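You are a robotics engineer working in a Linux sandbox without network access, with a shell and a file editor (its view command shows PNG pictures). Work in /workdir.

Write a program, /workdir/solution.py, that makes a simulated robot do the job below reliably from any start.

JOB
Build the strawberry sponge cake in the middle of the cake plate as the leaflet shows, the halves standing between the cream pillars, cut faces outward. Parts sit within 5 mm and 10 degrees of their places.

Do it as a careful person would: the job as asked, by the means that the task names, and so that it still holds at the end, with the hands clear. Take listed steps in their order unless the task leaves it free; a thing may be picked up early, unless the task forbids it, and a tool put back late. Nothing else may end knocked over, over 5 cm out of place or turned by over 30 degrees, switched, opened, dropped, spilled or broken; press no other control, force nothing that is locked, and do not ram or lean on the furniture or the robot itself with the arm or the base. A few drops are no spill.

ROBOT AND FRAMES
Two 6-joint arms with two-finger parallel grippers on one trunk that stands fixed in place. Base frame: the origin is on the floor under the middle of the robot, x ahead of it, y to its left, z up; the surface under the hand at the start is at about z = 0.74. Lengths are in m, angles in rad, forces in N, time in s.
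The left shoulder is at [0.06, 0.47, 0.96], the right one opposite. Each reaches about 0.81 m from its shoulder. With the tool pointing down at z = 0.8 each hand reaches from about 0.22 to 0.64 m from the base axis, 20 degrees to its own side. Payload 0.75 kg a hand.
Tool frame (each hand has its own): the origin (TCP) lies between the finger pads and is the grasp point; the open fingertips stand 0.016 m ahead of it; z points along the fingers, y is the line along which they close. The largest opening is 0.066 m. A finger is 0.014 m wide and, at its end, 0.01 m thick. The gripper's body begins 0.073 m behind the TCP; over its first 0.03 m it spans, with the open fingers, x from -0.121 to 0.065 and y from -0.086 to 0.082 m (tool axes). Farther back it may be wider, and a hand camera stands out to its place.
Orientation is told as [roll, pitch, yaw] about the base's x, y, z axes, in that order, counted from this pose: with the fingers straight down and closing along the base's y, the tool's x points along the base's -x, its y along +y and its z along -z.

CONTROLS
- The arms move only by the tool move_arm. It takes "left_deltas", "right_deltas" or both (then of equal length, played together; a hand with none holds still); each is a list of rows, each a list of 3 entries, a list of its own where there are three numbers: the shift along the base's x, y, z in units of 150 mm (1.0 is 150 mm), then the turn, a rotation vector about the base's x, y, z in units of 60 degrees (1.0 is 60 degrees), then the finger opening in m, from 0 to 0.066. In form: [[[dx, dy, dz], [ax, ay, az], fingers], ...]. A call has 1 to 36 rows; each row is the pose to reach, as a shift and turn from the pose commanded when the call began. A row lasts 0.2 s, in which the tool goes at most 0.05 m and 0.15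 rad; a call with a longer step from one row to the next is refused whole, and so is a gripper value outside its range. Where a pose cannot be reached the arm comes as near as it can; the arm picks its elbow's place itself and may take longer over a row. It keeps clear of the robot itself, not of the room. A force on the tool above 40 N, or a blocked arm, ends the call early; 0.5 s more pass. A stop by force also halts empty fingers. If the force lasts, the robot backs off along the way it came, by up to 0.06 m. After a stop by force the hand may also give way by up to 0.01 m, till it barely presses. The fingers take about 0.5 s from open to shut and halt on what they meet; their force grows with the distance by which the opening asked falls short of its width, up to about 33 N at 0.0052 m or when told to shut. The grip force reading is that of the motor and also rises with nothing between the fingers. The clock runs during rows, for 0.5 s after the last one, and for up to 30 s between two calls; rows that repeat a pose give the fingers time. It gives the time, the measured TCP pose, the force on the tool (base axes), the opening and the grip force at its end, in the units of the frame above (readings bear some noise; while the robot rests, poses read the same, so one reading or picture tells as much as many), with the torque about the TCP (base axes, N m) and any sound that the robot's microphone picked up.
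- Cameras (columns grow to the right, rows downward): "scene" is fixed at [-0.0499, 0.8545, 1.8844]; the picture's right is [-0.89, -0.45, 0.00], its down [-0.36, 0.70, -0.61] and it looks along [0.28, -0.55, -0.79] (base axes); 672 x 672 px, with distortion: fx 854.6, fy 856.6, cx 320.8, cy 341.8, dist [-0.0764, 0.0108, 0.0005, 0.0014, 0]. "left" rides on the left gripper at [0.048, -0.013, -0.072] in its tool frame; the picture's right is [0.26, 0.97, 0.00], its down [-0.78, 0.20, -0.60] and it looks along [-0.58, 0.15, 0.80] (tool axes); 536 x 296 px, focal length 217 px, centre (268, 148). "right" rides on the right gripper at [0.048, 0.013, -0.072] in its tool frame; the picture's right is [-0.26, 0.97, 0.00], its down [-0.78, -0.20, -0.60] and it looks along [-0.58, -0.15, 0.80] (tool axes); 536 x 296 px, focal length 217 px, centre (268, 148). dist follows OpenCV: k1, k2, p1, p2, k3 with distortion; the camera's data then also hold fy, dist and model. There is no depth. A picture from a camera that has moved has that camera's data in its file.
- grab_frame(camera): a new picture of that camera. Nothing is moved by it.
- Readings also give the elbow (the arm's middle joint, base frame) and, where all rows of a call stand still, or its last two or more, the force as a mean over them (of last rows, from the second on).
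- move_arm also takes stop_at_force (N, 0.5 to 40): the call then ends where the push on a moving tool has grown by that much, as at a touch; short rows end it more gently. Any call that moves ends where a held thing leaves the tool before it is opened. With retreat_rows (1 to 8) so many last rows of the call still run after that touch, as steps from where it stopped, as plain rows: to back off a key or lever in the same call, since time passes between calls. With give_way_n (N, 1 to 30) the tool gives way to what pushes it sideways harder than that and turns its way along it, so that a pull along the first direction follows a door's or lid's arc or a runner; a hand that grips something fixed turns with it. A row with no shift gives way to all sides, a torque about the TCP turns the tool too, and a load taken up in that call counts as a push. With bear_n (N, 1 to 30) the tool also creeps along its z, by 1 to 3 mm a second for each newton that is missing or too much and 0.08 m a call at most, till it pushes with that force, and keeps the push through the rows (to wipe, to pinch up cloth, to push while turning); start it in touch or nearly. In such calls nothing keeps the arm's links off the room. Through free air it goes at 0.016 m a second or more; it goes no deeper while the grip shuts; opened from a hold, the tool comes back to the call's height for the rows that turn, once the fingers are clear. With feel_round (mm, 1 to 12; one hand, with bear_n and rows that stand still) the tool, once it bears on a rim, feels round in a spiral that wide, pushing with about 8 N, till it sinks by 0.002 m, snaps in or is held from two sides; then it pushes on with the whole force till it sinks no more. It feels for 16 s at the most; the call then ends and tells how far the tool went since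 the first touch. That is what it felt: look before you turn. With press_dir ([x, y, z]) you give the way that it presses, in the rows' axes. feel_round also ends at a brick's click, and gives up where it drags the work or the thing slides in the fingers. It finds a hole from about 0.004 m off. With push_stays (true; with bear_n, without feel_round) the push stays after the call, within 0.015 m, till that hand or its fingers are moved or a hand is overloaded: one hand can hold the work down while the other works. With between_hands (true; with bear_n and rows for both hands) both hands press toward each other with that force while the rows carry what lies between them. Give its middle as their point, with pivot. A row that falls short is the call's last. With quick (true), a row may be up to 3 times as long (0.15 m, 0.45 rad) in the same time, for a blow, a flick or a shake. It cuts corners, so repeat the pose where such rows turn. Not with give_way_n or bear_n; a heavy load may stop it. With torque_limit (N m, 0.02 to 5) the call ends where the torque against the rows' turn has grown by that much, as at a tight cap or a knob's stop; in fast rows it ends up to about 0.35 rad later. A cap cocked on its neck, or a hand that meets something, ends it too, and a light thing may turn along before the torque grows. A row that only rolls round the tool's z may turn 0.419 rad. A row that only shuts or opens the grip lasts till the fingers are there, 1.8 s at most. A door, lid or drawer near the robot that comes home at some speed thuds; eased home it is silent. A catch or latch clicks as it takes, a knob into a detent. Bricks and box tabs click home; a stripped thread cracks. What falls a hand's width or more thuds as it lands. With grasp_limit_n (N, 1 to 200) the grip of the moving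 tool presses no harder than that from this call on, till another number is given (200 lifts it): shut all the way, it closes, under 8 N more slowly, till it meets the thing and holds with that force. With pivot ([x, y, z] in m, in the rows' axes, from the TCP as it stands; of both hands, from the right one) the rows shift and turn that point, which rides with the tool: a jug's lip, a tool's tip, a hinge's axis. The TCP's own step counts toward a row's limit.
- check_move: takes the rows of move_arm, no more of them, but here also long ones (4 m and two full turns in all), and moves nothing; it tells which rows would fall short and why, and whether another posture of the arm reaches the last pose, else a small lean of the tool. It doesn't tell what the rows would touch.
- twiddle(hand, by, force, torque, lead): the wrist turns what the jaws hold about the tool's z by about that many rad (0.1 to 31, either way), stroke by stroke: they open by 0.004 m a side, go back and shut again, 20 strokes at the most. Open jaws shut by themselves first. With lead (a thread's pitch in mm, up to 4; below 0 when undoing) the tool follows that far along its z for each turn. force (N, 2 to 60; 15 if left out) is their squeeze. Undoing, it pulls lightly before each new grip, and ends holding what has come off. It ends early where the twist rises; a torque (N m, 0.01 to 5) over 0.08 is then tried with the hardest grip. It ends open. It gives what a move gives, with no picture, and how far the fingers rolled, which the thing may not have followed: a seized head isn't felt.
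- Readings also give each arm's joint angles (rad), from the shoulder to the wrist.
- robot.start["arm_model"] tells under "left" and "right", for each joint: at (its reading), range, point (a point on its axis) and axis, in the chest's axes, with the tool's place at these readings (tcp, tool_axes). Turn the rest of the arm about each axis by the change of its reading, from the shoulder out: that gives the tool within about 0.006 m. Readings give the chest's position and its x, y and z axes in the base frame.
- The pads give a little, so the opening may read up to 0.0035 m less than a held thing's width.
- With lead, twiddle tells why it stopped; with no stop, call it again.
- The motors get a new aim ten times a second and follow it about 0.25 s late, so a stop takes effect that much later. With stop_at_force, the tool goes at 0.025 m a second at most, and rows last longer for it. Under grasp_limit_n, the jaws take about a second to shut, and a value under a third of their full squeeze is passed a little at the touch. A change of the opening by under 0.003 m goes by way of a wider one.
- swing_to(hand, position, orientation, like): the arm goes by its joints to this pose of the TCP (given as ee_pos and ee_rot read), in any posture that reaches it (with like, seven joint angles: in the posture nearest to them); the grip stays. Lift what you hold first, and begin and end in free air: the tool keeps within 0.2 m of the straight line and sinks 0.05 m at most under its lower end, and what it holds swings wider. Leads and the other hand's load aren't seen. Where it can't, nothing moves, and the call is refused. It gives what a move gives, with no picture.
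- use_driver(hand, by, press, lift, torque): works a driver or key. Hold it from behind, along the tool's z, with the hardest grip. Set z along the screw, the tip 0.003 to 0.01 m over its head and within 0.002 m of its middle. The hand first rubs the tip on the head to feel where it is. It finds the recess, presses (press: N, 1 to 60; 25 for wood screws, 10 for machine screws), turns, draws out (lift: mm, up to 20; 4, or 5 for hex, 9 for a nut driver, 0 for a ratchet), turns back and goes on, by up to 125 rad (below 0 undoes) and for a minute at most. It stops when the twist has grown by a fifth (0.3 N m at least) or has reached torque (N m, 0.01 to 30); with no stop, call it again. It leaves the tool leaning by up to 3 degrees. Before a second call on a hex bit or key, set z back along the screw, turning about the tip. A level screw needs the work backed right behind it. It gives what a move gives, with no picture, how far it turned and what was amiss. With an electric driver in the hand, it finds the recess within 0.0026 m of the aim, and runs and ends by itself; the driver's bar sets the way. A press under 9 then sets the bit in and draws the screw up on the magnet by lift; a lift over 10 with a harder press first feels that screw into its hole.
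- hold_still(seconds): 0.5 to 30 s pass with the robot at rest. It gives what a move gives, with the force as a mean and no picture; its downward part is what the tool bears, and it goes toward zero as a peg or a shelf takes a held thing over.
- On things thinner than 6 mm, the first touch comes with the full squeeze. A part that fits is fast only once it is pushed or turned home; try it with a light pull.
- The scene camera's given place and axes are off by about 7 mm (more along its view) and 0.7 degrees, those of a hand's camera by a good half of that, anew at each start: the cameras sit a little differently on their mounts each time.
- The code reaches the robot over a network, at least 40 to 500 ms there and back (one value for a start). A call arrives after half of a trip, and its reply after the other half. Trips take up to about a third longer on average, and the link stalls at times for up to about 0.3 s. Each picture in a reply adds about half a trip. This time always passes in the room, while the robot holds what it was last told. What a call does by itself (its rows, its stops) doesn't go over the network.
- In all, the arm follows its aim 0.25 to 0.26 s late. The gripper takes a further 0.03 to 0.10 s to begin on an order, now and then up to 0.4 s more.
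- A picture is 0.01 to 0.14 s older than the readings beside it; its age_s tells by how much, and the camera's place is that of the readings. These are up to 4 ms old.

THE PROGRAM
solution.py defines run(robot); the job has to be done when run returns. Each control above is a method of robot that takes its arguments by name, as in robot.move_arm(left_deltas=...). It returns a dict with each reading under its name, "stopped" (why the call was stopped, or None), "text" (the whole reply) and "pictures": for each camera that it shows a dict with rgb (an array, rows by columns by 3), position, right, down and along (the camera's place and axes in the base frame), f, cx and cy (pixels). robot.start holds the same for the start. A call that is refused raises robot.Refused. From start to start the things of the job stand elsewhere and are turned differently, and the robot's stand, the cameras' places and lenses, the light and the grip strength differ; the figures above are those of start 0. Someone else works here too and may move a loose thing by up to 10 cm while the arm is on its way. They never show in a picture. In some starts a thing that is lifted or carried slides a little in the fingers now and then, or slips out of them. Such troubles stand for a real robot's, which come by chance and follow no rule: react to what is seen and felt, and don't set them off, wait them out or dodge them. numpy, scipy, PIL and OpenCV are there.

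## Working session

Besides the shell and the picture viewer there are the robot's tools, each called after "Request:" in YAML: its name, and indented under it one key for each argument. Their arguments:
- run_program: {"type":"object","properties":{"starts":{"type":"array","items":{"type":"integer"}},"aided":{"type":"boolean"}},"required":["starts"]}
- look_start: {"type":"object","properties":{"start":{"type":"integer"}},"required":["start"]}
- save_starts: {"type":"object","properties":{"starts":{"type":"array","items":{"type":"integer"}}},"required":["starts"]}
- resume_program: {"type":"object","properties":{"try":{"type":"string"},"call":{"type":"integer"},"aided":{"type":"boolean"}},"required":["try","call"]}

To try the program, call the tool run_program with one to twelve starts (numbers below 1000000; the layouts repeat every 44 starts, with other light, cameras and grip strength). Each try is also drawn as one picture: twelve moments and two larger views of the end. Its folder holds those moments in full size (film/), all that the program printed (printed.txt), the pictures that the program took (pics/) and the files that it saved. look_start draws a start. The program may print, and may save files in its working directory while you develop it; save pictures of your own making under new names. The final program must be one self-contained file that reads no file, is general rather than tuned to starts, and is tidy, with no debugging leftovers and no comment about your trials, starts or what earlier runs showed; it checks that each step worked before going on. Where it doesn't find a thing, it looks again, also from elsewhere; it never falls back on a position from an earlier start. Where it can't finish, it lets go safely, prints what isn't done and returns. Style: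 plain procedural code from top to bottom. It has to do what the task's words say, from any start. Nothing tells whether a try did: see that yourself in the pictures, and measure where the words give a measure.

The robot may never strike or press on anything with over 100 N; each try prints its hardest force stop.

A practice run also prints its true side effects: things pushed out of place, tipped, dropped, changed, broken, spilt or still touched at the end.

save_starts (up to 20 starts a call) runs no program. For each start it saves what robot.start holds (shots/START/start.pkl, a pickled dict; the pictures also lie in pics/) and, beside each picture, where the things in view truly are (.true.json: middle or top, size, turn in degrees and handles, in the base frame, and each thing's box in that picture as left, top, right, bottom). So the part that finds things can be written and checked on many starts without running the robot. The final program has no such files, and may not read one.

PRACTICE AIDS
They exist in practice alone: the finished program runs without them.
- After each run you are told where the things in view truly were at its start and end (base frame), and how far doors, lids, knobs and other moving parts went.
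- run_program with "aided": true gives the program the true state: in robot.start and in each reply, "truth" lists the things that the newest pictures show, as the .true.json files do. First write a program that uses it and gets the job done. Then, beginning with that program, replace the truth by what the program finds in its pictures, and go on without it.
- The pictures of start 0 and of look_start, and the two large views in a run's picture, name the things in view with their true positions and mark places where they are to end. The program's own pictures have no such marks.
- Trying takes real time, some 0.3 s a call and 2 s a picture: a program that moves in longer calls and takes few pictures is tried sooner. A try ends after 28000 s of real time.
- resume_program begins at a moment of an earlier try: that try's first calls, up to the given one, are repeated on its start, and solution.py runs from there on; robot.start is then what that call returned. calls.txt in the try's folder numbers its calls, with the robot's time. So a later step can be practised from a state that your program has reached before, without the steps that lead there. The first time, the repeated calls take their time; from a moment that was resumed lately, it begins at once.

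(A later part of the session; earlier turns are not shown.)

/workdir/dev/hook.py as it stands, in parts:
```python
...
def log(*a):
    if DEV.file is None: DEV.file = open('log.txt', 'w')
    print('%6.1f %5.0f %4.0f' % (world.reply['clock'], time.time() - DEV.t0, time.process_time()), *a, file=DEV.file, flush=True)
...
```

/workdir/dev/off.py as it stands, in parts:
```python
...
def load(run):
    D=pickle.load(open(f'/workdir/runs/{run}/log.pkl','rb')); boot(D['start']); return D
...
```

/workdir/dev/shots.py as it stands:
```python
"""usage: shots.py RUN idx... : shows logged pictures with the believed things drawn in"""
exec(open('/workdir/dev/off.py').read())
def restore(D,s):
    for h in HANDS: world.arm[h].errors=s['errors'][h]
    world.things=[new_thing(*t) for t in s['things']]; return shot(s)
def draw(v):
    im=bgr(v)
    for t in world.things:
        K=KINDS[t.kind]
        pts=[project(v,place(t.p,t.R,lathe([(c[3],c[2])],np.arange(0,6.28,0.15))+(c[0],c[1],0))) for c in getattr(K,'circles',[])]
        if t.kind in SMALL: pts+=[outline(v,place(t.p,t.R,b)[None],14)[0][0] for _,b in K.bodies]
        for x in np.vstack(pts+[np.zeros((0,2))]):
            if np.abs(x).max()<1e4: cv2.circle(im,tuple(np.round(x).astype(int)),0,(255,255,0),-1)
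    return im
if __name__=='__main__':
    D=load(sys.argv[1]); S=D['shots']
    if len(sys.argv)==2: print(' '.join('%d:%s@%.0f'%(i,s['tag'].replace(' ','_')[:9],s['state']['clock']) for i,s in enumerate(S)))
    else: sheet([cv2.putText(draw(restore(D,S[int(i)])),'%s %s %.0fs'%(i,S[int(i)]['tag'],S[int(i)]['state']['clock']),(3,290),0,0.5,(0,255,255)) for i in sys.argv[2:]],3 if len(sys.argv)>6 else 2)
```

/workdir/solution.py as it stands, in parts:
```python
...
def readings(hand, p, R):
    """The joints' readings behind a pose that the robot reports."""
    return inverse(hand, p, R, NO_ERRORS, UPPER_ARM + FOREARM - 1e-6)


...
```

```bash
cd /workdir; cat > dev/lg.sh <<'EOF'
# usage: lg.sh RUN from to [exclude-regex]
sed 's/array//g; s/np.float64//g; s/np.int64//g; s/  */ /g; s/\[ /[/g; s/ \]/]/g' /workdir/runs/$1/log.txt | awk -v a=$2 -v b=$3 '($1+0>=a && $1+0<=b){$2="";$3="";print}' | grep -Ev "${4:-xxxx}" | cut -c1-${5:-170}
EOF
sh dev/lg.sh 014_start15 0 330 "confirm"; echo ...; sh dev/lg.sh 014_start15 330 2000 "confirm|examine|plan|OFFSET|grasp|put" | head -50; sh dev/lg.sh 014_start3 440 600
```

```text
99.7   survey [[0 0 43 18 0 0 0 50 97 78 62 74 22 11 0 2 70 14 0 0 0 95 88 69 123 103 14 20]
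[0   0 23 17 103 0 0 18 37 62 80 83 0 0 0 0 0 0 0 0 0 23 0 0 0 0]
[0   0 0 0 0 0 40 0 0 0 0 0 2 0 19 0 0 8 21 0 0 0 0 0 18 22]] [([-0.6, 0.1, 0. , 1.1, 0.7, 0.6]), ([-0.1, 0.1, 0. , -0.6, 2.3, -1.8])]
99.7   stock [0, 0, 0, 0] 0.3979042583239687 0.7899042583239688 [('pla', ([621., 65., 740.])), ('nes', ([669., -256., 774.])), ('pil', ([667., 362., 774.]))]
99.7   working place [-120. -20. 0.]
99.7   plan rose left 1.8 [469.2 48. 757.] [516.7 513.3 741.] None
116.6   examine left rose 0.58 [-0.2 0.1 0.1] tilt 86
116.6   plan rose left 1.6 [469.1 48.2 757.9] [516.7 513.3 741.] None
127.5   grasp left rose miss [0.9 -2.1 2.] gap 39.8 moved [0.3 0.4 -0.3] tilt 19 h 44 [-1. -1.8 -0.8] [1.1 3.2 -3.4]
141.4   put miss [-2.3 -1.1 -1.4] [-0.2 0.5 0.4] gap 39.9 force [-5.0, 0.6, 4.9] tilt 41 [0.2 0.8 0.4] [0.7 0.7 -1.2] [0.4 0.5 0.9]
151.3   examine left rose 0.38 [4.8 2.4 2.8] tilt 68
167.2   press left [180. -20. 22.5] [1.1 -2.1 -0.3] [-13.9, 12.4, 12.9]
175.2   dragged [-116.5 -14.1 -9.2] [-120. -20. 0.] [10.9, -11.2, -4.1]
183.7   counts [0 4]
189.2   counts [88 87]
189.2   sight left [('pla', ([110. , 15.1]), (0.0))]
199.8   press left [180. -20. 22.5] [3.2 -2.8 -0.2] [-5.4, 4.4, 12.0]
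207.7   dragged [-111.6 -14.3 -9.2] [-113.6 -21. 0.] [10.6, -10.5, -3.6]
216.1   counts [2 3]
222.3   counts [88 88]
222.3   sight left [('pla', ([103.7, 16.4]), (0.0))]
231.5   press left [180. -20. 22.5] [1.6 -3.7 -0.2] [-14.3, 13.4, 14.5]
239.0   dragged [-102.1 -13.6 -9.3] [-105.7 -23.1 0.] [12.0, -10.8, -3.6]
247.4   counts [2 4]
253.5   counts [89 86]
253.5   sight left [('pla', ([94.5, 16.5]), (0.0))]
263.6   press left [195. -20. 22.5] [2.3 -2.1 -0.1] [-5.6, 5.5, 12.8]
270.8   dragged [-98.8 -22.5 -9.5] [-98.2 -26. 0.] [12.0, -13.4, -4.4]
279.2   counts [0 8]
284.7   counts [88 86]
284.7   sight left [('pla', ([92.3, 22.9]), (0.0))]
284.7   plan pillared sponge left 0.8 [667.4 361.5 774.] [592.7 71.5 750.] None
292.1   counts [21 21]
292.1   sight left [('pil', ([0.3, 0.1]), (-0.5))]
292.1   plan pillared sponge left 0.8 [667.6 361.7 774.] [592.7 71.5 750.] None
301.6   grasp left pillared sponge miss [-0.2 -0.7 -1.5] gap 51.7 moved [-0. -0.1 -0.2] tilt 30 h 57 [-1.2 1.2 -1.7] [-0.7 -0.2 0.2]
303.4   STOPPED stopped in row 7 (left hand): the held thing left the tool; the commanded pose is now the measured one clock: 305.4
left_ee_pos:   0.9083]
left_ee_rot:   -0.49]
left_contact_force:   -0.2]
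left_ft_torque:   -0.12]
left_gripper_width:  
left_grip_force:  
left_joint   0.714, 0.0, 1.075, 0.218, 0.892, -0.396]
left_elbow:  
310.6   BAD GRIP 0.0001
314.4   LOST a pillared sponge
left_ee_pos:   0.9016]
left_ee_rot:   0.025]
left_contact_force:   3.1]
left_ft_torque:   0.08]
left_gripper_width:  
left_grip_force:  
left_joint   1.246, 0.0, 0.035, 0.225, 2.211, 0.321]
left_elbow:  
...
368.0   refound pillared sponge [0.7 0.4 0.8] 0.12252457936364575
377.4   counts [76 73]
377.4   sight right [('pla', ([-0. , 0.1]), (0.0))]
377.4   stock [0, 0, 0, 0]
396.3   counts [90 90]
396.3   sight left [('pla', ([0.2, -0.1]), (0.0))]
403.8   counts [20 21]
403.8   sight left [('pil', ([1.1, -1.9]), (-0.5))]
433.9   counts [70 73 20 22]
433.9   sight left [('pla', ([0. , 0.2]), (0.0)), ('pil', ([-0. , 0.3]), (-0.0))]
473.0   other 0.45 0.32 -0.8356435275739461
547.9   other 0.40 0.38 0.9814281445974694
579.8   counts [70 70 20 22]
579.8   sight left [('pla', ([0.1, -0.2]), (0.0)), ('pil', ([-0.4, 0.3]), (-59.5))]
621.9   other 0.44 0.43 0.9873935483103552
658.8   other 0.39 0.29 -0.8609420100043088
691.0   counts [72 71 21 20]
691.0   sight left [('pla', ([-0.2, 0.]), (0.0)), ('pil', ([-0.5, -0.4]), (-120.5))]
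772.5   other 0.43 0.36 0.5320570635898749
802.0   other 0.41 0.37 0.9329546618067813
834.1   counts [69 70 20 21]
834.1   sight left [('pla', ([0.2, -0.]), (0.0)), ('pil', ([-0.5, -0.6]), (-179.5))]
905.6   other 0.40 0.35 0.8438895737653584
952.9   counts [60 61 30 30]
952.9   sight right [('pla', ([-0.2, -0.3]), (0.0)), ('pil', ([0.8, 0.3]), (-180.0))]
960.7   counts [92 89]
960.7   sight right [('nes', ([-0., -0.]), (-1.5))]
991.4   counts [44 44 15 13 94 92]
991.4   sight right [('pla', ([0.3, 0.4]), (0.0)), ('pil', ([-0.7, -0.4]), (-180.0)), ('nes', ([-1.2, -0.3]), (-0.0))]
1137.8   counts [70 60 10 28 67 70]
1137.8   sight left [('pla', ([-0.1, -0.2]), (0.0)), ('pil', ([-0.5, -0.1]), (-180.0)), ('nes', ([-0.3, 0.]), (0.2))]
1167.7   BAD GRIP 0.0
1171.5   LOST a berry
1236.8   counts [50 49 15 16 63 68]
1236.8   sight right [('pla', ([-0.2, 0.]), (0.0)), ('pil', ([0.1, 1.4]), (-180.0)), ('nes', ([-0. , 0.4]), (0.1))]
1236.8   stock [0, 0, 0, 0]
1258.9   counts [33 33 0 0 52 59]
1258.9   sight left [('pla', ([0. , -0.6]), (0.0)), ('pil', ([0., 0.]), (-180.0)), ('nes', ([0.8, -0.6]), (-0.1))]
1302.8   BAD GRIP 0.0
1305.7   LOST a berry
1364.3   counts [0 0 0 0 0 0]
1377.2   counts [13 13 0 0 0 0]
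1419.8   counts [30 7 6 0 36 1]
1419.8   sight right [('pla', ([0. , 0.5]), (0.0)), ('pil', ([-5.4, -0.8]), (-180.0)), ('nes', ([0.6, 0.5]), (0.1))]
1419.8   stock [0, 0, 0, 1]
1426.4   other 0.00 0.00 -0.3299787774596356
1426.4   LOST a berry
1480.8   counts [16 33 0 0 56 59]
1480.8   sight left [('pla', ([1.2, -1.4]), (0.0)), ('pil', ([0., 0.]), (-180.0)), ('nes', ([-0.5, -2.]), (-0.0))]
1480.8   stock [0, 0, 0, 1]
444.2   other 0.49 0.49 0.9979609873708123
444.2   examine left half 0.49 [-0.4 0.3 0.] tilt 0
444.2   plan half left 0.6 [306.4 144.9 740.] [338. -21.6 780.] None
450.4   confirm 0.52 [0.2 0.1 0.] [0. 0. 0.6]
457.1   grasp left half miss [1. -1.5 0.1] gap 14.4 moved [0.8 1.2 -1.5] tilt 0 h 21 [-0.1 -0.2 -0.4] [-0.7 0.4 0.3]
467.9   put miss [-1.5 -0.4 -0.4] [0. 0.1 -0.2] gap 14.3 force [-1.7, 2.5, 2.7] tilt 0 [0.9 0.5 -0.7] [-0.1 0.5 -1.3] [0.8 -1.7 2.]
474.7   other 0.47 0.38 0.902634804449515
474.7   examine left half 0.47 [0.5 -0.5 0.] tilt 0
474.7   OFFSET 0.14
488.9   other 0.44 0.47 0.9278911146152186
488.9   examine right half 0.44 [-3.5 -0.8 0.] tilt 0
495.8   END [('plate', ([399.8, 13.3, 740.]), 0), ('nested sponge', ([538.4, -288.3, 774.]), 0), ('berry', ([339. , -384.5, 744.]), 0), ('berry', ([406.3, -304.1, 744.]),
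```

```bash
cd /workdir && grep -l -i "drag\|plate" runs/0*/printed.txt runs/00*/log.txt runs/01[01]*/log.txt 2>/dev/null | head -20; grep -n -i -B2 -A14 "drag" runs/011_start5/solution.py | head -70; grep -i "drag\|plate" runs/011_start*/log.txt | cut -c1-230 | head -30
```

```text
runs/003_start2/printed.txt
runs/014_start23/printed.txt
runs/014_start29/printed.txt
runs/009_start5/log.txt
```

```bash
cd /workdir && sh dev/lg.sh 014_start15 1140 1370 "counts|sight" 150 | head -40; python3 dev/shots.py 014_start15 | tr ' ' '\n' | awk -F@ '$2>1280 && $2<1380' | tr '\n' ' '; grep -n "1[23][0-9][0-9]\.[0-9]" runs/014_start15/calls.txt | sed -n '1,3p'
```

```text
1147.7   examine left berry 0.65 [0.3 -0.7 0.] tilt 0
1147.7   plan berry left 2.3 [447.5 -89.6 740.] [563.1 119.3 844.] None
1156.9   confirm 0.57 [0. -0.2 0.] [0. 0. 0.]
1167.7   grasp left berry miss [-1.1 1. -46.4] gap 0.0 moved [-0.3 -1.5 0.1] tilt 45 h 25 [0.3 -2.2 -46.4] [0.3 -0.4 -46.9]
1167.7   BAD GRIP 0.0
1171.5   LOST a berry
1236.8   stock [0, 0, 0, 0]
1236.8   plan berry left 2.3 [447.5 -89.8 740.] [563.1 119.7 844.] None
1258.9   plan berry left 2.3 [447.5 -89.8 740.] [564.1 119.3 844.] None
1268.5   examine left berry 0.55 [0.2 -0.1 0.] tilt 0
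1268.5   plan berry left 2.3 [447.7 -89.9 740.] [564.1 119.3 844.] None
1274.3   confirm 0.42 [-0.2 0.2 0.] [0. 0. 0.]
1302.8   grasp left berry miss [-24.2 0.4 -185.9] gap 0.0 moved [-0. -0.1 -0.1] tilt 45 h 25 [-21.6 1.5 -112.4] [-23.7 0.2 -153.7]
1302.8   BAD GRIP 0.0
1305.7   LOST a berry
186:berry@1310 187:berry@1312 188:berry@1315 189:berry@1318 190:berry@1320 191:berry@1323 192:berry@1325 193:berry@1327 194:berry@1334 195:berry@1337 196:berry@1339 197:berry@1341 198:berry@1344 199:berry@1349 200:berry@1350 201:berry@1352 202:berry@1359 203:berry@1364 204:berry@1372 205:berry@1377 707:707 1204.2 s move_arm
708:708 1205.1 s move_arm
709:709 1206.3 s move_arm
```

```bash
cd /workdir && cut -c1-200 runs/009_start5/log.txt | tail -30; grep -n -i -A22 "def drag\|# drag\|plate" runs/009_start5/solution.py | tail -50 | cut -c1-200; python3 - <<'EOF'
exec(open('/workdir/dev/off.py').read())
D=load('014_start15')
for m in D['moves']:
    if 1150<m['clock']<1172 or 1274<m['clock']<1306:
        h=m['hand']; qc=readings(h,*m['poses'][-1]); qm=readings(h,*m['read'])
        print('%.1f'%m['clock'],m['who'][:14],len(m['poses']),(m['poses'][-1][0]*1e3).round(),(m['read'][0]*1e3).round(),qc,qm,m['force'])
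EOF
```

```text
   fix left [483.   9. 823.] err [ 1.8 -0.1  0.4] [-0.3 -0.4  0.2] F [ 12. -13.  -3.]
 move left [483.   9. 793.] err [-0.9 -1.3  5.5] [-0.3 -0.1  0.2] F [-5.  5.  2.]
   fix left [483.   9. 793.] err [-1.  -2.6  1. ] [-0.3 -0.3 -0.3] F [-3.  3.  1.]
   fix left [483.   9. 793.] err [0.6 0.1 0.6] [ 0.  -0.1  0.3] F [-6.  6. -0.]
TRUE cake plate ([0.367, 0.014, 0.745], 1.0, 0, [0.22, 0.22, 0.01], [0.74, 0.75])
 grip 0.03 0.0297 0.0 None
 move left [365.  17. 810.] err [-0.4  1.9 -4.8] [ 0.6 -0.1 -0.2] F [ 2. -4. -4.]
 move left [365.  17. 770.] err [ 0.5 -0.5  3.7] [-0.2 -0.  -0. ] F [-2.  2.  1.]
   fix left [365.  17. 770.] err [ 0.7  0.6 -0.5] [0.2 0.2 0.4] F [-4.  6. -0.]
   fix left [365.  17. 770.] err [ 1.6 -1.   0.7] [-0.2 -0.1 -0. ] F [-2.  4. -0.]
   fix left [365.  17. 770.] err [-0.6 -1.6 -0.2] [-0.2 -0.1  0.1] F [ 4. -7. -2.]
 move left [365.  17. 764.] err [-0.1 -0.1  1.4] [-0.4 -0.2 -0. ] F [ 1. -2.  4.]
 move left [365.  17. 762.] err [-0.9  1.9  0.3] [0.2 0.2 0.2] F [-8. 13.  8.]
 move left [365.  17. 760.] err [0.1 0.2 2. ] [ 0.1  0.1 -0. ] F [-10.  14.  11.]
 move left [365.  17. 758.] err [ 1.  -1.4  4.2] [-0.2 -0.4 -0.2] F [-3.  6. 16.]
 move left [365.  17. 756.] err [ 1.8 -2.1  5.9] [-0.6 -0.3 -0.2] F [-7. 10. 22.]
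 move left [365.  17. 754.] err [ 1.8 -2.2  7.9] [-0.3 -0.7 -0.2] F [-10.  17.  29.]
stopped stopped in row 4 (left hand): the force on the tool passed its limit at 40 N (the readings are from after the stop); the commanded pose is now the measured one
 move left [365.  17. 752.] err [ 2.7 -3.5 10.3] [-0.9 -0.8  0.1] F [0. 0. 5.]
 move left [385.  17. 754.] err [-1.  -5.9  8. ] [-0.8 -0.6 -0.5] F [-9. 12.  6.]
TRUE cake plate ([0.369, 0.011, 0.745], 1.0, 0, [0.22, 0.22, 0.01], [0.74, 0.75])
 move left [405.  17. 754.] err [-10.3 -10.1   7.8] [-0.7  0.1 -0.3] F [-13.  12.  12.]
TRUE cake plate ([0.373, 0.009, 0.745], 0.0, 0, [0.22, 0.22, 0.01], [0.74, 0.75])
 move left [425.  17. 754.] err [ -4.9 -12.5   7.5] [-0.9 -0.3 -1.2] F [-14.   7.  15.]
TRUE cake plate ([0.396, 0.007, 0.745], -1.0, 0, [0.22, 0.22, 0.01], [0.74, 0.75])
 move left [445.  17. 754.] err [-5.4 -9.9  7.2] [-0.8 -0.4 -0.8] F [-15.   5.  20.]
TRUE cake plate ([0.415, 0.009, 0.745], -1.0, 0, [0.22, 0.22, 0.01], [0.74, 0.75])
 move left [445.  17. 810.] err [ 21.4  34.7 -26.2] [2.4 1.  3.2] F [ 4. -4. -3.]
TRUE cake plate ([0.429, 0.033, 0.745], 3.0, 0, [0.22, 0.22, 0.01], [0.74, 0.75])
 move left [ 200.  550. 1050.] err [-0.2  0.4  3.2] [ 0.2 -0.5 -0. ] F [-2. -2. -4.]
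106:    # plate towing
107:    true('cake plate'); grip(h,0.03)
108-    R=deg(-55,15); P=np.array([0.367,0.014,0.745])-0.016*R[:,2]
109-    move(h,P+[0,0,0.05],R); move(h,P+[0,0,0.01],R,0.01,tol=0.001)
110-    for z in (0.004,0.002,0,-0.002,-0.004,-0.006,-0.008): move(h,P+[0,0,z],R,0.003,relax=False)
111-    for k in (1,2,3,4):
112:        move(h,P+[0.02*k,0,-0.006],R,0.004,relax=False); true('cake plate')
113:    move(h,P+[0.08,0,0.05],R,0.01); true('cake plate'); park(h)
114-    pickle.dump(S.log,open('log.pkl','wb'))
1151.2 pick_up<carry 2 [ 396. -111.  817.] [393. -92. 857.] [-1.11  0.98  0.9   0.3   0.73  2.55] [-1.08  0.91  0.87  0.2   0.92  2.64] [9.8, -18.5, -3.9]
1156.9 travel<pick_up 22 [459. -94. 796.] [453. -76. 838.] [-0.87  1.01  1.05 -0.82  0.4   1.07] [-0.86  0.86  1.21 -0.91  0.39  1.13] [11.5, -12.1, -5.7]
1159.0 glide<lower 6 [ 458. -100.  787.] [454. -80. 844.] [-0.88  1.05  0.98 -0.72  0.44  0.98] [-0.86  0.87  1.17 -0.82  0.42  1.05] [-10.6, 12.1, 4.0]
1161.2 glide<lower 8 [ 459. -102.  772.] [454. -82. 828.] [-0.88  1.1   0.91 -0.65  0.47  0.9 ] [-0.86  0.91  1.13 -0.77  0.45  1.  ] [-9.1, 9.3, 5.0]
1164.4 glide<lower 13 [ 460. -103.  760.] [455. -83. 816.] [-0.88  1.14  0.88 -0.63  0.48  0.88] [-0.87  0.94  1.09 -0.73  0.45  0.96] [-7.1, 7.7, 4.9]
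1167.7 pick_up<carry 2 [ 460. -103.  760.] [455. -85. 816.] [-0.88  1.14  0.88 -0.63  0.48  0.88] [-0.87  0.94  1.09 -0.74  0.45  0.97] [-3.7, 5.0, 4.4]
1168.9 let_go<check_g 2 [ 460. -103.  760.] [456. -85. 816.] [-0.88  1.14  0.88 -0.63  0.48  0.88] [-0.87  0.94  1.09 -0.74  0.45  0.97] [-2.3, 2.2, 2.3]
1171.5 glide<let_go 10 [ 459. -105.  904.] [456. -86. 936.] [-0.89  0.89  0.87 -0.46  0.67  0.68] [-0.87  0.78  0.98 -0.48  0.68  0.67] [0.1, 0.1, -6.7]
1274.3 travel<pick_up 29 [437. -74. 796.] [470. -70. 866.] [-0.87  0.91  1.26 -1.12  0.35  1.26] [-1.1   0.89  1.2   1.51  0.63 -3.06] [8.0, -14.7, -6.9]
1285.5 glide<lower 81 [438. -81. 787.] [472. -83. 905.] [-0.89  0.95  1.16 -0.77  0.38  1.1 ] [-1.12  0.89  1.06  1.32  0.72 -3.06] [9.3, -18.3, -6.5]
1292.8 glide<lower 89 [438. -80. 771.] [474. -84. 932.] [-0.89  0.99  1.16 -0.82  0.36  1.15] [-1.1   1.15  0.29  0.67  1.23 -3.13] [-6.1, 11.8, -8.5]
1299.6 glide<lower 160 [439. -80. 759.] [475. -84. 952.] [-0.89  1.01  1.15 -0.85  0.35  1.19] [-1.1   1.08  0.36  0.67  1.19  3.12] [2.4, -5.7, 2.6]
1302.8 pick_up<carry 2 [439. -80. 759.] [475. -84. 952.] [-0.89  1.01  1.15 -0.85  0.35  1.19] [-1.1   1.08  0.36  0.67  1.19  3.12] [2.5, -4.2, 3.7]
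1304.1 let_go<check_g 2 [439. -80. 759.] [475. -84. 952.] [-0.89  1.01  1.15 -0.85  0.35  1.19] [-1.1   1.09  0.35  0.67  1.2   3.13] [1.7, -3.7, 3.9]
1305.7 glide<let_go 29 [ 442.  -51. 1024.] [475. -84. 952.] [-1.13  0.7   0.88  0.79  1.07  3.04] [-1.1   1.09  0.34  0.67  1.2   3.13] [2.5, -3.9, 2.4]
```

```bash
cd /workdir; wc -l src/*.py dev/*.py; cat src/10_head.py src/15_kinds.py src/20_room.py
```

```text
   171 src/10_head.py
    94 src/15_kinds.py
    69 src/20_room.py
   118 src/30_motion.py
   200 src/40_camera.py
   140 src/50_parts.py
    67 src/55_look.py
   198 src/57_find.py
   104 src/60_plan.py
   121 src/70_carry.py
    89 src/75_plate.py
   122 src/80_job.py
    33 src/90_run.py
    14 dev/arm0.py
    33 dev/base0.py
    58 dev/bundle.py
    13 dev/c1.py
    82 dev/c2.py
    26 dev/c3.py
    27 dev/collect.py
    13 dev/e1.py
    58 dev/e2.py
     6 dev/ed.py
    27 dev/geo.py
    34 dev/hook.py
    14 dev/kin.py
     7 dev/l1.py
    13 dev/l2.py
    19 dev/lay.py
    88 dev/m1.py
    29 dev/mock.py
     8 dev/mont.py
    50 dev/off.py
     7 dev/overview.py
     3 dev/p1.py
    18 dev/p2.py
    27 dev/p3.py
    14 dev/p4.py
    10 dev/p5.py
    17 dev/plot.py
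    26 dev/rect.py
    18 dev/shots.py
    43 dev/simplan.py
     6 dev/wrap.py
  2334 total
"""Builds the strawberry sponge cake of the leaflet with two arms and their hand cameras."""
from types import SimpleNamespace as Record

import cv2
import numpy as np
from scipy.ndimage import gaussian_filter1d, map_coordinates
from scipy.optimize import linear_sum_assignment
from scipy.spatial.transform import Rotation

UP = np.array([0.0, 0.0, 1.0])
SIXTH = np.pi / 3

# The robot. Joints: waist, shoulder, elbow, forearm roll, wrist pitch, wrist roll.
HANDS = ("left", "right")
SIDE = {"left": 1, "right": -1}
SHOULDER = {hand: np.array([0.06, 0.47 * SIDE[hand], 0.96]) for hand in HANDS}
UPPER_ARM, FOREARM, WRIST, KINK = np.hypot(0.3, 0.06), 0.3, 0.1997, np.arctan2(0.06, 0.3)
REACH = 0.592
JOINT_LOW = np.array([-2.6, -1.2, 0.5, -2.6, 0.25, -2.95])
JOINT_HIGH = np.array([2.6, 1.2, 2.7, 2.6, 2.12, 2.95])
FINGERS_DOWN = np.diag([-1.0, 1.0, -1.0])
WIDEST = 0.066
PINCH, HOVER = 0.008, 0.04
FRICTION_LAG = np.array([2.5, 12, 6, 3.5, 3.5, 2]) * 1e-3

# The errors of an arm, which are found from pictures: of its joints, its camera's mount and its stand.
JOINTS, MOUNT_SHIFT, MOUNT_TURN, STAND_SHIFT, STAND_TURN = slice(0, 6), slice(6, 9), slice(9, 12), slice(12, 15), slice(15, 18)
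LIKELY_ERRORS = np.array([20, 10, 10, 50, 25, 40, 4, 3, 4, 5, 5, 5, 4, 4, 2, 6, 6, 0.1]) * 1e-3
NO_ERRORS = np.zeros(18)

# The work place.
TABLE, TRAY_FLOOR, TRAY_RIM, PEDESTAL, PLATE_TOP = 0.74, 0.744, 0.752, 0.774, 0.75
TRAY_HALF = np.array([0.17, 0.14])
LEAFLET_LEAN = 0.44

# Where the left hand goes for an overview, the right one opposite: x, y, heading and tilt in degrees.
OVERVIEW = [(0.52, 0.32, 60, 20), (0.33, 0.36, 40, 10), (0.46, 0.08, 20, 20), (0.25, 0.0, -20, 0),
            (0.25, 0.24, -20, 0), (0.39, 0.56, -80, 0), (0.52, 0.48, -80, 0), (0.46, 0.16, -100, 10)]

# Where in the left camera's picture a thing is best shown, clear of the fingers, in focal lengths from its centre.
CLOSE_AIMS = [(-0.31, -0.44), (0.05, -0.42), (0.42, -0.37)]
WIDE_AIMS = [(-0.3, -0.33), (0.03, -0.27), (0.36, -0.25)]
CAKE_AIMS = [(0.03, -0.1)]

HOP_COST = 3.0
SPONGES = {"right": "nested sponge", "left": "pillared sponge"}

world = Record()
dice = np.random.default_rng(0)


class Unfinished(Exception):
    """A step of the job cannot be done."""


class Lost(Exception):
    """A part is not where it should be."""


# ---------------------------------------------------------------- kinematics

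def turn(axis, angle):
    """Rotation matrices about axis 0, 1 or 2."""
    angle = np.asarray(angle, float)
    i, j = (axis + 1) % 3, (axis + 2) % 3
    R = np.zeros(angle.shape + (3, 3))
    R[..., axis, axis] = 1
    R[..., i, i] = R[..., j, j] = np.cos(angle)
    R[..., j, i] = np.sin(angle)
    R[..., i, j] = -np.sin(angle)
    return R


def rotation(vector):
    vector = np.asarray(vector, float)
    return Rotation.from_rotvec(vector.reshape(-1, 3)).as_matrix().reshape(vector.shape + (3,))


def turn_between(A, B):
    """The rotation vector that takes the axes A to B."""
    return Rotation.from_matrix(B @ np.swapaxes(A, -1, -2)).as_rotvec()


def place(p, R, points):
    """Points given in the frames (p, R), in the base frame."""
    return p[..., None, :] + points @ np.swapaxes(R, -1, -2)


def attitude(heading, tilt, roll=0.0):
    """Tool axes: the fingers lean by tilt from straight down toward the heading."""
    return turn(2, heading) @ turn(1, -np.asarray(tilt)) @ turn(0, roll) @ FINGERS_DOWN


def wrap(angle, period=2 * np.pi):
    return (angle + period / 2) % period - period / 2


def length(v):
    return np.linalg.norm(v, axis=-1)


def unit(v):
    return v / np.maximum(length(v), 1e-12)[..., None]


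def outward(angle):
    angle = np.asarray(angle, float)
    return np.stack([np.cos(angle), np.sin(angle), 0 * angle], -1)


def bearing(v):
    return np.arctan2(v[..., 1], v[..., 0])


def forward(hand, q, errors=None):
    """TCP and tool axes when the joints read q."""
    errors = world.arm[hand].errors if errors is None else errors
    q = q + errors[JOINTS]
    waist = rotation(errors[STAND_TURN]) @ turn(2, q[..., 0])
    upper = waist @ turn(1, q[..., 1] + KINK)
    fore = waist @ turn(1, q[..., 1] + q[..., 2])
    R = fore @ turn(2, q[..., 3]) @ turn(1, q[..., 4]) @ turn(2, q[..., 5])
    return SHOULDER[hand] + errors[STAND_SHIFT] + UPPER_ARM * upper[..., 2] + FOREARM * fore[..., 2] + WRIST * R[..., 2], R


def inverse(hand, p, R, errors=None, stretch=REACH + 0.004):
    """The joints' readings for a tool pose, elbow up; beyond reach the arm points there, stretched."""
    errors = world.arm[hand].errors if errors is None else errors
    stand = rotation(errors[STAND_TURN])
    wrist = (p - WRIST * R[..., 2] - SHOULDER[hand] - errors[STAND_SHIFT]) @ stand
    span = np.clip(length(wrist), 0.1, stretch)
    bend = np.arccos((span ** 2 - UPPER_ARM ** 2 - FOREARM ** 2) / (2 * UPPER_ARM * FOREARM))
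    waist, elbow = bearing(wrist), bend + KINK
    shoulder = (np.arctan2(length(wrist[..., :2]), wrist[..., 2]) - KINK
                - np.arctan2(FOREARM * np.sin(bend), UPPER_ARM + FOREARM * np.cos(bend)))
    M = np.swapaxes(stand @ turn(2, waist) @ turn(1, shoulder + elbow), -1, -2) @ R
    return np.stack([waist, shoulder, elbow, np.arctan2(M[..., 1, 2], M[..., 0, 2]), np.arccos(np.clip(M[..., 2, 2], -1, 1)),
                     np.arctan2(M[..., 2, 1], -M[..., 2, 0])], -1) - errors[JOINTS]


def extension(hand, p, R):
    """How far the wrist is from the shoulder."""
    return length(p - WRIST * R[..., 2] - SHOULDER[hand] - world.arm[hand].errors[STAND_SHIFT])


def reachable(hand, p, R):
    q = inverse(hand, p, R)
    return (extension(hand, p, R) < REACH) & (q > JOINT_LOW).all(-1) & (q < JOINT_HIGH).all(-1)


def read_pose(hand):
    R = Rotation.from_euler("xyz", world.reply[hand + "_ee_rot"]).as_matrix() @ FINGERS_DOWN
    return np.array(world.reply[hand + "_ee_pos"]), R


def readings(hand, p, R):
    """The joints' readings behind a pose that the robot reports."""
    return inverse(hand, p, R, NO_ERRORS, UPPER_ARM + FOREARM - 1e-6)


def joints(hand):
    return readings(hand, *read_pose(hand))


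def gap(hand):
    return world.reply[hand + "_gripper_width"]


def tool(hand):
    """Where the tool truly is."""
    return forward(hand, joints(hand))


# ---------------------------------------------------------------- the parts

def lathe(profile, angles=np.arange(16) * np.pi / 8):
    """Points on a body of revolution; the profile lists radius and height."""
    return np.vstack([radius * outward(angles) + height * UP for radius, height in profile])


def six(radius, *rest):
    return [(*(radius * outward(k * SIXTH))[:2], *rest) for k in range(6)]


def holds(width, opening, heights, headings, tilts, x=0.0):
    """Ways to hold a part: the tool's pose in the part's frame, the jaws' gaps, and a cost for a high grip."""
    return [Record(p=np.array([x, 0, height]) - PINCH * R[:, 2], R=R, width=width, opening=opening, cost=0.4 * rank)
            for rank, height in enumerate(heights) for heading in headings
            for R in attitude(np.radians(heading), np.radians(tilts))]


BERRY_PROFILE = [(0.0094, 0.0), (0.012, 0.002), (0.0134, 0.005), (0.014, 0.01), (0.0126, 0.016), (0.0103, 0.022),
                 (0.0071, 0.027), (0.0039, 0.0305), (0.002, 0.032)]
PILLAR = lathe([(0.0115, 0.03), (0.0115, 0.058), (0.007, 0.064)])
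BAND = [(0, 0, 0.001, 0.0791, "red", "foot"), (0, 0, 0.0215, 0.0791, "red", "top")]
DISC = [("", lathe([(0.08, 0), (0.08, 0.03)]))]
STEEP, ANY_TILT = np.arange(-60, 61, 7.5), np.arange(-150, 151, 15)

# Each part has its origin at its foot and z along its axis; the cut face of a half looks along x.
# posts: x, y, top and radius of cylinders that cover it.  circles: x, y, z, radius and look of its markings.
# bodies: colour and hull.  spins: how many turns about its axis leave it alike.  rest: its tilt on the table.
KINDS = {
    "pedestal": Record(posts=np.array([(0, 0, PEDESTAL - TRAY_FLOOR, 0.05)])),
    "holder": Record(posts=np.array([(0, 0, PEDESTAL - TRAY_FLOOR, 0.013)])),
    "plate": Record(
        posts=np.array([(0, 0, 0.01, 0.11)]),
        circles=[(0, 0, 0.01, 0.0869, "dark", "line"), (0, 0, 0.01, 0.1037, "dark", "line")]),
    "pillared sponge": Record(
        posts=np.array([(0, 0, 0.03, 0.08), (0, 0, 0.064, 0.0255)] + six(0.064, 0.064, 0.0115)),
        circles=BAND, bodies=DISC, count=1, spins=6, rest=0.0, sunk=0.0,
        holds=holds(0.0516, WIDEST, [0.05, 0.055], range(0, 60, 15), STEEP)),
    "nested sponge": Record(
        posts=np.array([(0, 0, 0.03, 0.08), (0, 0, 0.046, 0.02)] + six(0.056, 0.035, 0.0205)),
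        circles=BAND + six(0.056, 0.0323, 0.0178, "red", "rope"), bodies=DISC, count=1, spins=6, rest=0.0, sunk=0.0,
        holds=holds(0.0395, 0.056, [0.042], range(0, 60, 15), STEEP)),
    "half": Record(
        posts=np.array([(-0.007, 0, 0.032, 0.008), (-0.005, 0.008, 0.022, 0.007), (-0.005, -0.008, 0.022, 0.007)]),
        bodies=[("red", lathe(BERRY_PROFILE, np.linspace(0.5, 1.5, 9) * np.pi) * (1.1, 1, 1))], count=6, spins=1, rest=0.0,
        sure=0.4, sunk=0.0,
        holds=holds(0.014, 0.029, [0.013, 0.017, 0.021], (90, -90), STEEP, -0.0075)
        + holds(0.026, 0.042, [0.013, 0.017], (0, 180), ANY_TILT, -0.005)),
    "berry": Record(
        posts=np.array([(0, 0, 0.02, 0.014), (0, 0, 0.032, 0.009)]),
        bodies=[("red", lathe(BERRY_PROFILE))], count=6, spins=24, rest=0.0, sure=0.4, sunk=0.0,
        holds=holds(0.027, 0.042, [0.015, 0.019], [0], ANY_TILT)),
    "pick": Record(
        posts=np.array([(0, 0, z, 0.006) for z in (0.005, 0.02, 0.035, 0.05)] + [(0, 0, 0.082, 0.0105)]),
        bodies=[("green", lathe([(0.0105, 0.069), (0.0105, 0.082)])),
                ("green", lathe([(0.004, 0.0), (0.00525, 0.008), (0.00525, 0.069)]))], count=1, spins=24, rest=1.49,
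        sure=0.15, sunk=0.069,
        holds=holds(0.0203, 0.036, [0.08], [0], ANY_TILT)),
    "rose": Record(
        posts=np.array([(0, 0, z, 0.003) for z in (0.002, 0.01, 0.018, 0.026)] + [(0, 0, 0.046, 0.021)]),
        bodies=[("red", lathe([(0.017, 0.0362), (0.0212, 0.0415), (0.0238, 0.0506), (0.011, 0.058)])),
                ("green", lathe([(0.0005, 0.001), (0.002, 0.004), (0.002, 0.03)]))], count=1, spins=24, rest=1.12,
        sure=0.25, sunk=0.031,
        holds=holds(0.041, 0.06, [0.046], [0], ANY_TILT)),
}
SMALL = ("half", "berry", "pick", "rose")


def new_thing(kind, p, R=np.eye(3)):
    return Record(kind=kind, p=np.array(p, float), R=R, seen_by=None, hops=0)


def forget(thing):
    world.things = [other for other in world.things if other is not thing]


def known(kind):
    return [thing for thing in world.things if thing.kind == kind]


def hull(kind):
    return np.vstack([points for _, points in KINDS[kind].bodies])


def middle(kind):
    """The middle of a part's main body, in its own frame."""
    points = KINDS[kind].bodies[0][1]
    return (points.min(0) + points.max(0)) / 2


def centre(thing):
    return thing.p + thing.R @ middle(thing.kind)


# ---------------------------------------------------------------- room to move

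def finger(opening, sign):
    """Points on one finger, in the tool frame."""
    z = np.array([0.0165, 0.013, 0.009, 0.004, -0.002, -0.008, -0.015, -0.022, -0.03, -0.04, -0.05, -0.062, -0.073])
    knots = [-0.073, -0.048, -0.03, 0.0, 0.0185]
    half_width = np.interp(z, knots, [0.028, 0.028, 0.02, 0.01, 0.0045])
    inner = np.interp(z, knots, [0.006, 0.006, 0.004, 0.0015, 0.0])
    outer = np.interp(z, knots, [0.026, 0.026, 0.021, 0.01, 0.002])
    return np.vstack([np.stack([a * half_width, sign * (opening / 2 + y), z], -1)
                      for a in (-1, 0, 1) for y in (inner, outer)])


def block(x, y, z):
    return np.stack(np.meshgrid(np.linspace(*x), np.linspace(*y), np.linspace(*z)), -1).reshape(-1, 3)


def gripper(hand, opening):
    """Points on the fingers, their rail, the camera and the motor, in the tool frame."""
    camera_y = -0.013 * SIDE[hand]
    return np.vstack([finger(opening, 1), finger(opening, -1),
                      block((-0.04, 0.025, 3), (-0.086, 0.086, 7), (-0.105, -0.07, 2)),
                      block((0.042, 0.065, 2), (camera_y - 0.012, camera_y + 0.012, 2), (-0.097, -0.073, 2)),
                      block((-0.127, -0.07, 3), (-0.03, 0.03, 3), (-0.147, -0.093, 2)),
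                      block((-0.04, 0.04, 2), (-0.03, 0.03, 2), (-0.22, -0.16, 2))])


def posts_of(thing):
    """Upright cylinders that cover a thing: x, y, radius and top."""
    shape = KINDS[thing.kind].posts
    tops = place(thing.p, thing.R, shape[:, :3])
    return np.c_[tops[:, :2], shape[:, 3], tops[:, 2] + length(thing.R[:2, 2]) * shape[:, 3]]


def posts(without=None):
    return np.vstack([np.zeros((0, 4))] + [posts_of(thing) for thing in world.things if thing is not without])


def over_rim(tray, points):
    """How far the points are outside the middle line of a tray's rim."""
    local = np.abs((points - tray.p) @ tray.R)[..., :2]
    return (local - TRAY_HALF + 0.002).max(-1)


def clearance(clouds, obstacles):
    """The room left round each cloud of points; a height counts 2.5 times as much as a distance."""
    clouds = clouds.astype(np.float32)
    x, y, z = np.moveaxis(clouds, -1, 0)
    room = np.minimum(2.5 * (z - TABLE), (world.back - x) * np.cos(LEAFLET_LEAN) + (z - TABLE) * np.sin(LEAFLET_LEAN))
    for tray in world.trays:
        outside = over_rim(tray, clouds)
        room = np.minimum(room, np.maximum(np.abs(outside) - 0.002, 2.5 * (z - TRAY_RIM)))
        room = np.minimum(room, np.maximum(outside, 2.5 * (z - TRAY_FLOOR)))
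    room = room.min(-1)
    middle = clouds.mean(-2)
    extent, lowest = length(clouds[..., :2] - middle[..., None, :2]).max(-1), z.min(-1)
    for px, py, radius, top in obstacles.astype(np.float32):
        near = np.maximum(length(middle[..., :2] - (px, py)) - extent - radius, 2.5 * (lowest - top)) < room
        gap = np.maximum(np.hypot(x[near] - px, y[near] - py) - radius, 2.5 * (z[near] - top))
        room[near] = np.minimum(room[near], gap.min(-1))
    return room


def hand_room(hand, p, R):
    """The clearance of the hand, and of what it holds, at these poses."""
    points = np.vstack([gripper(hand, gap(hand)), world.arm[hand].load])
    return clearance(place(p, R, points), posts())
```

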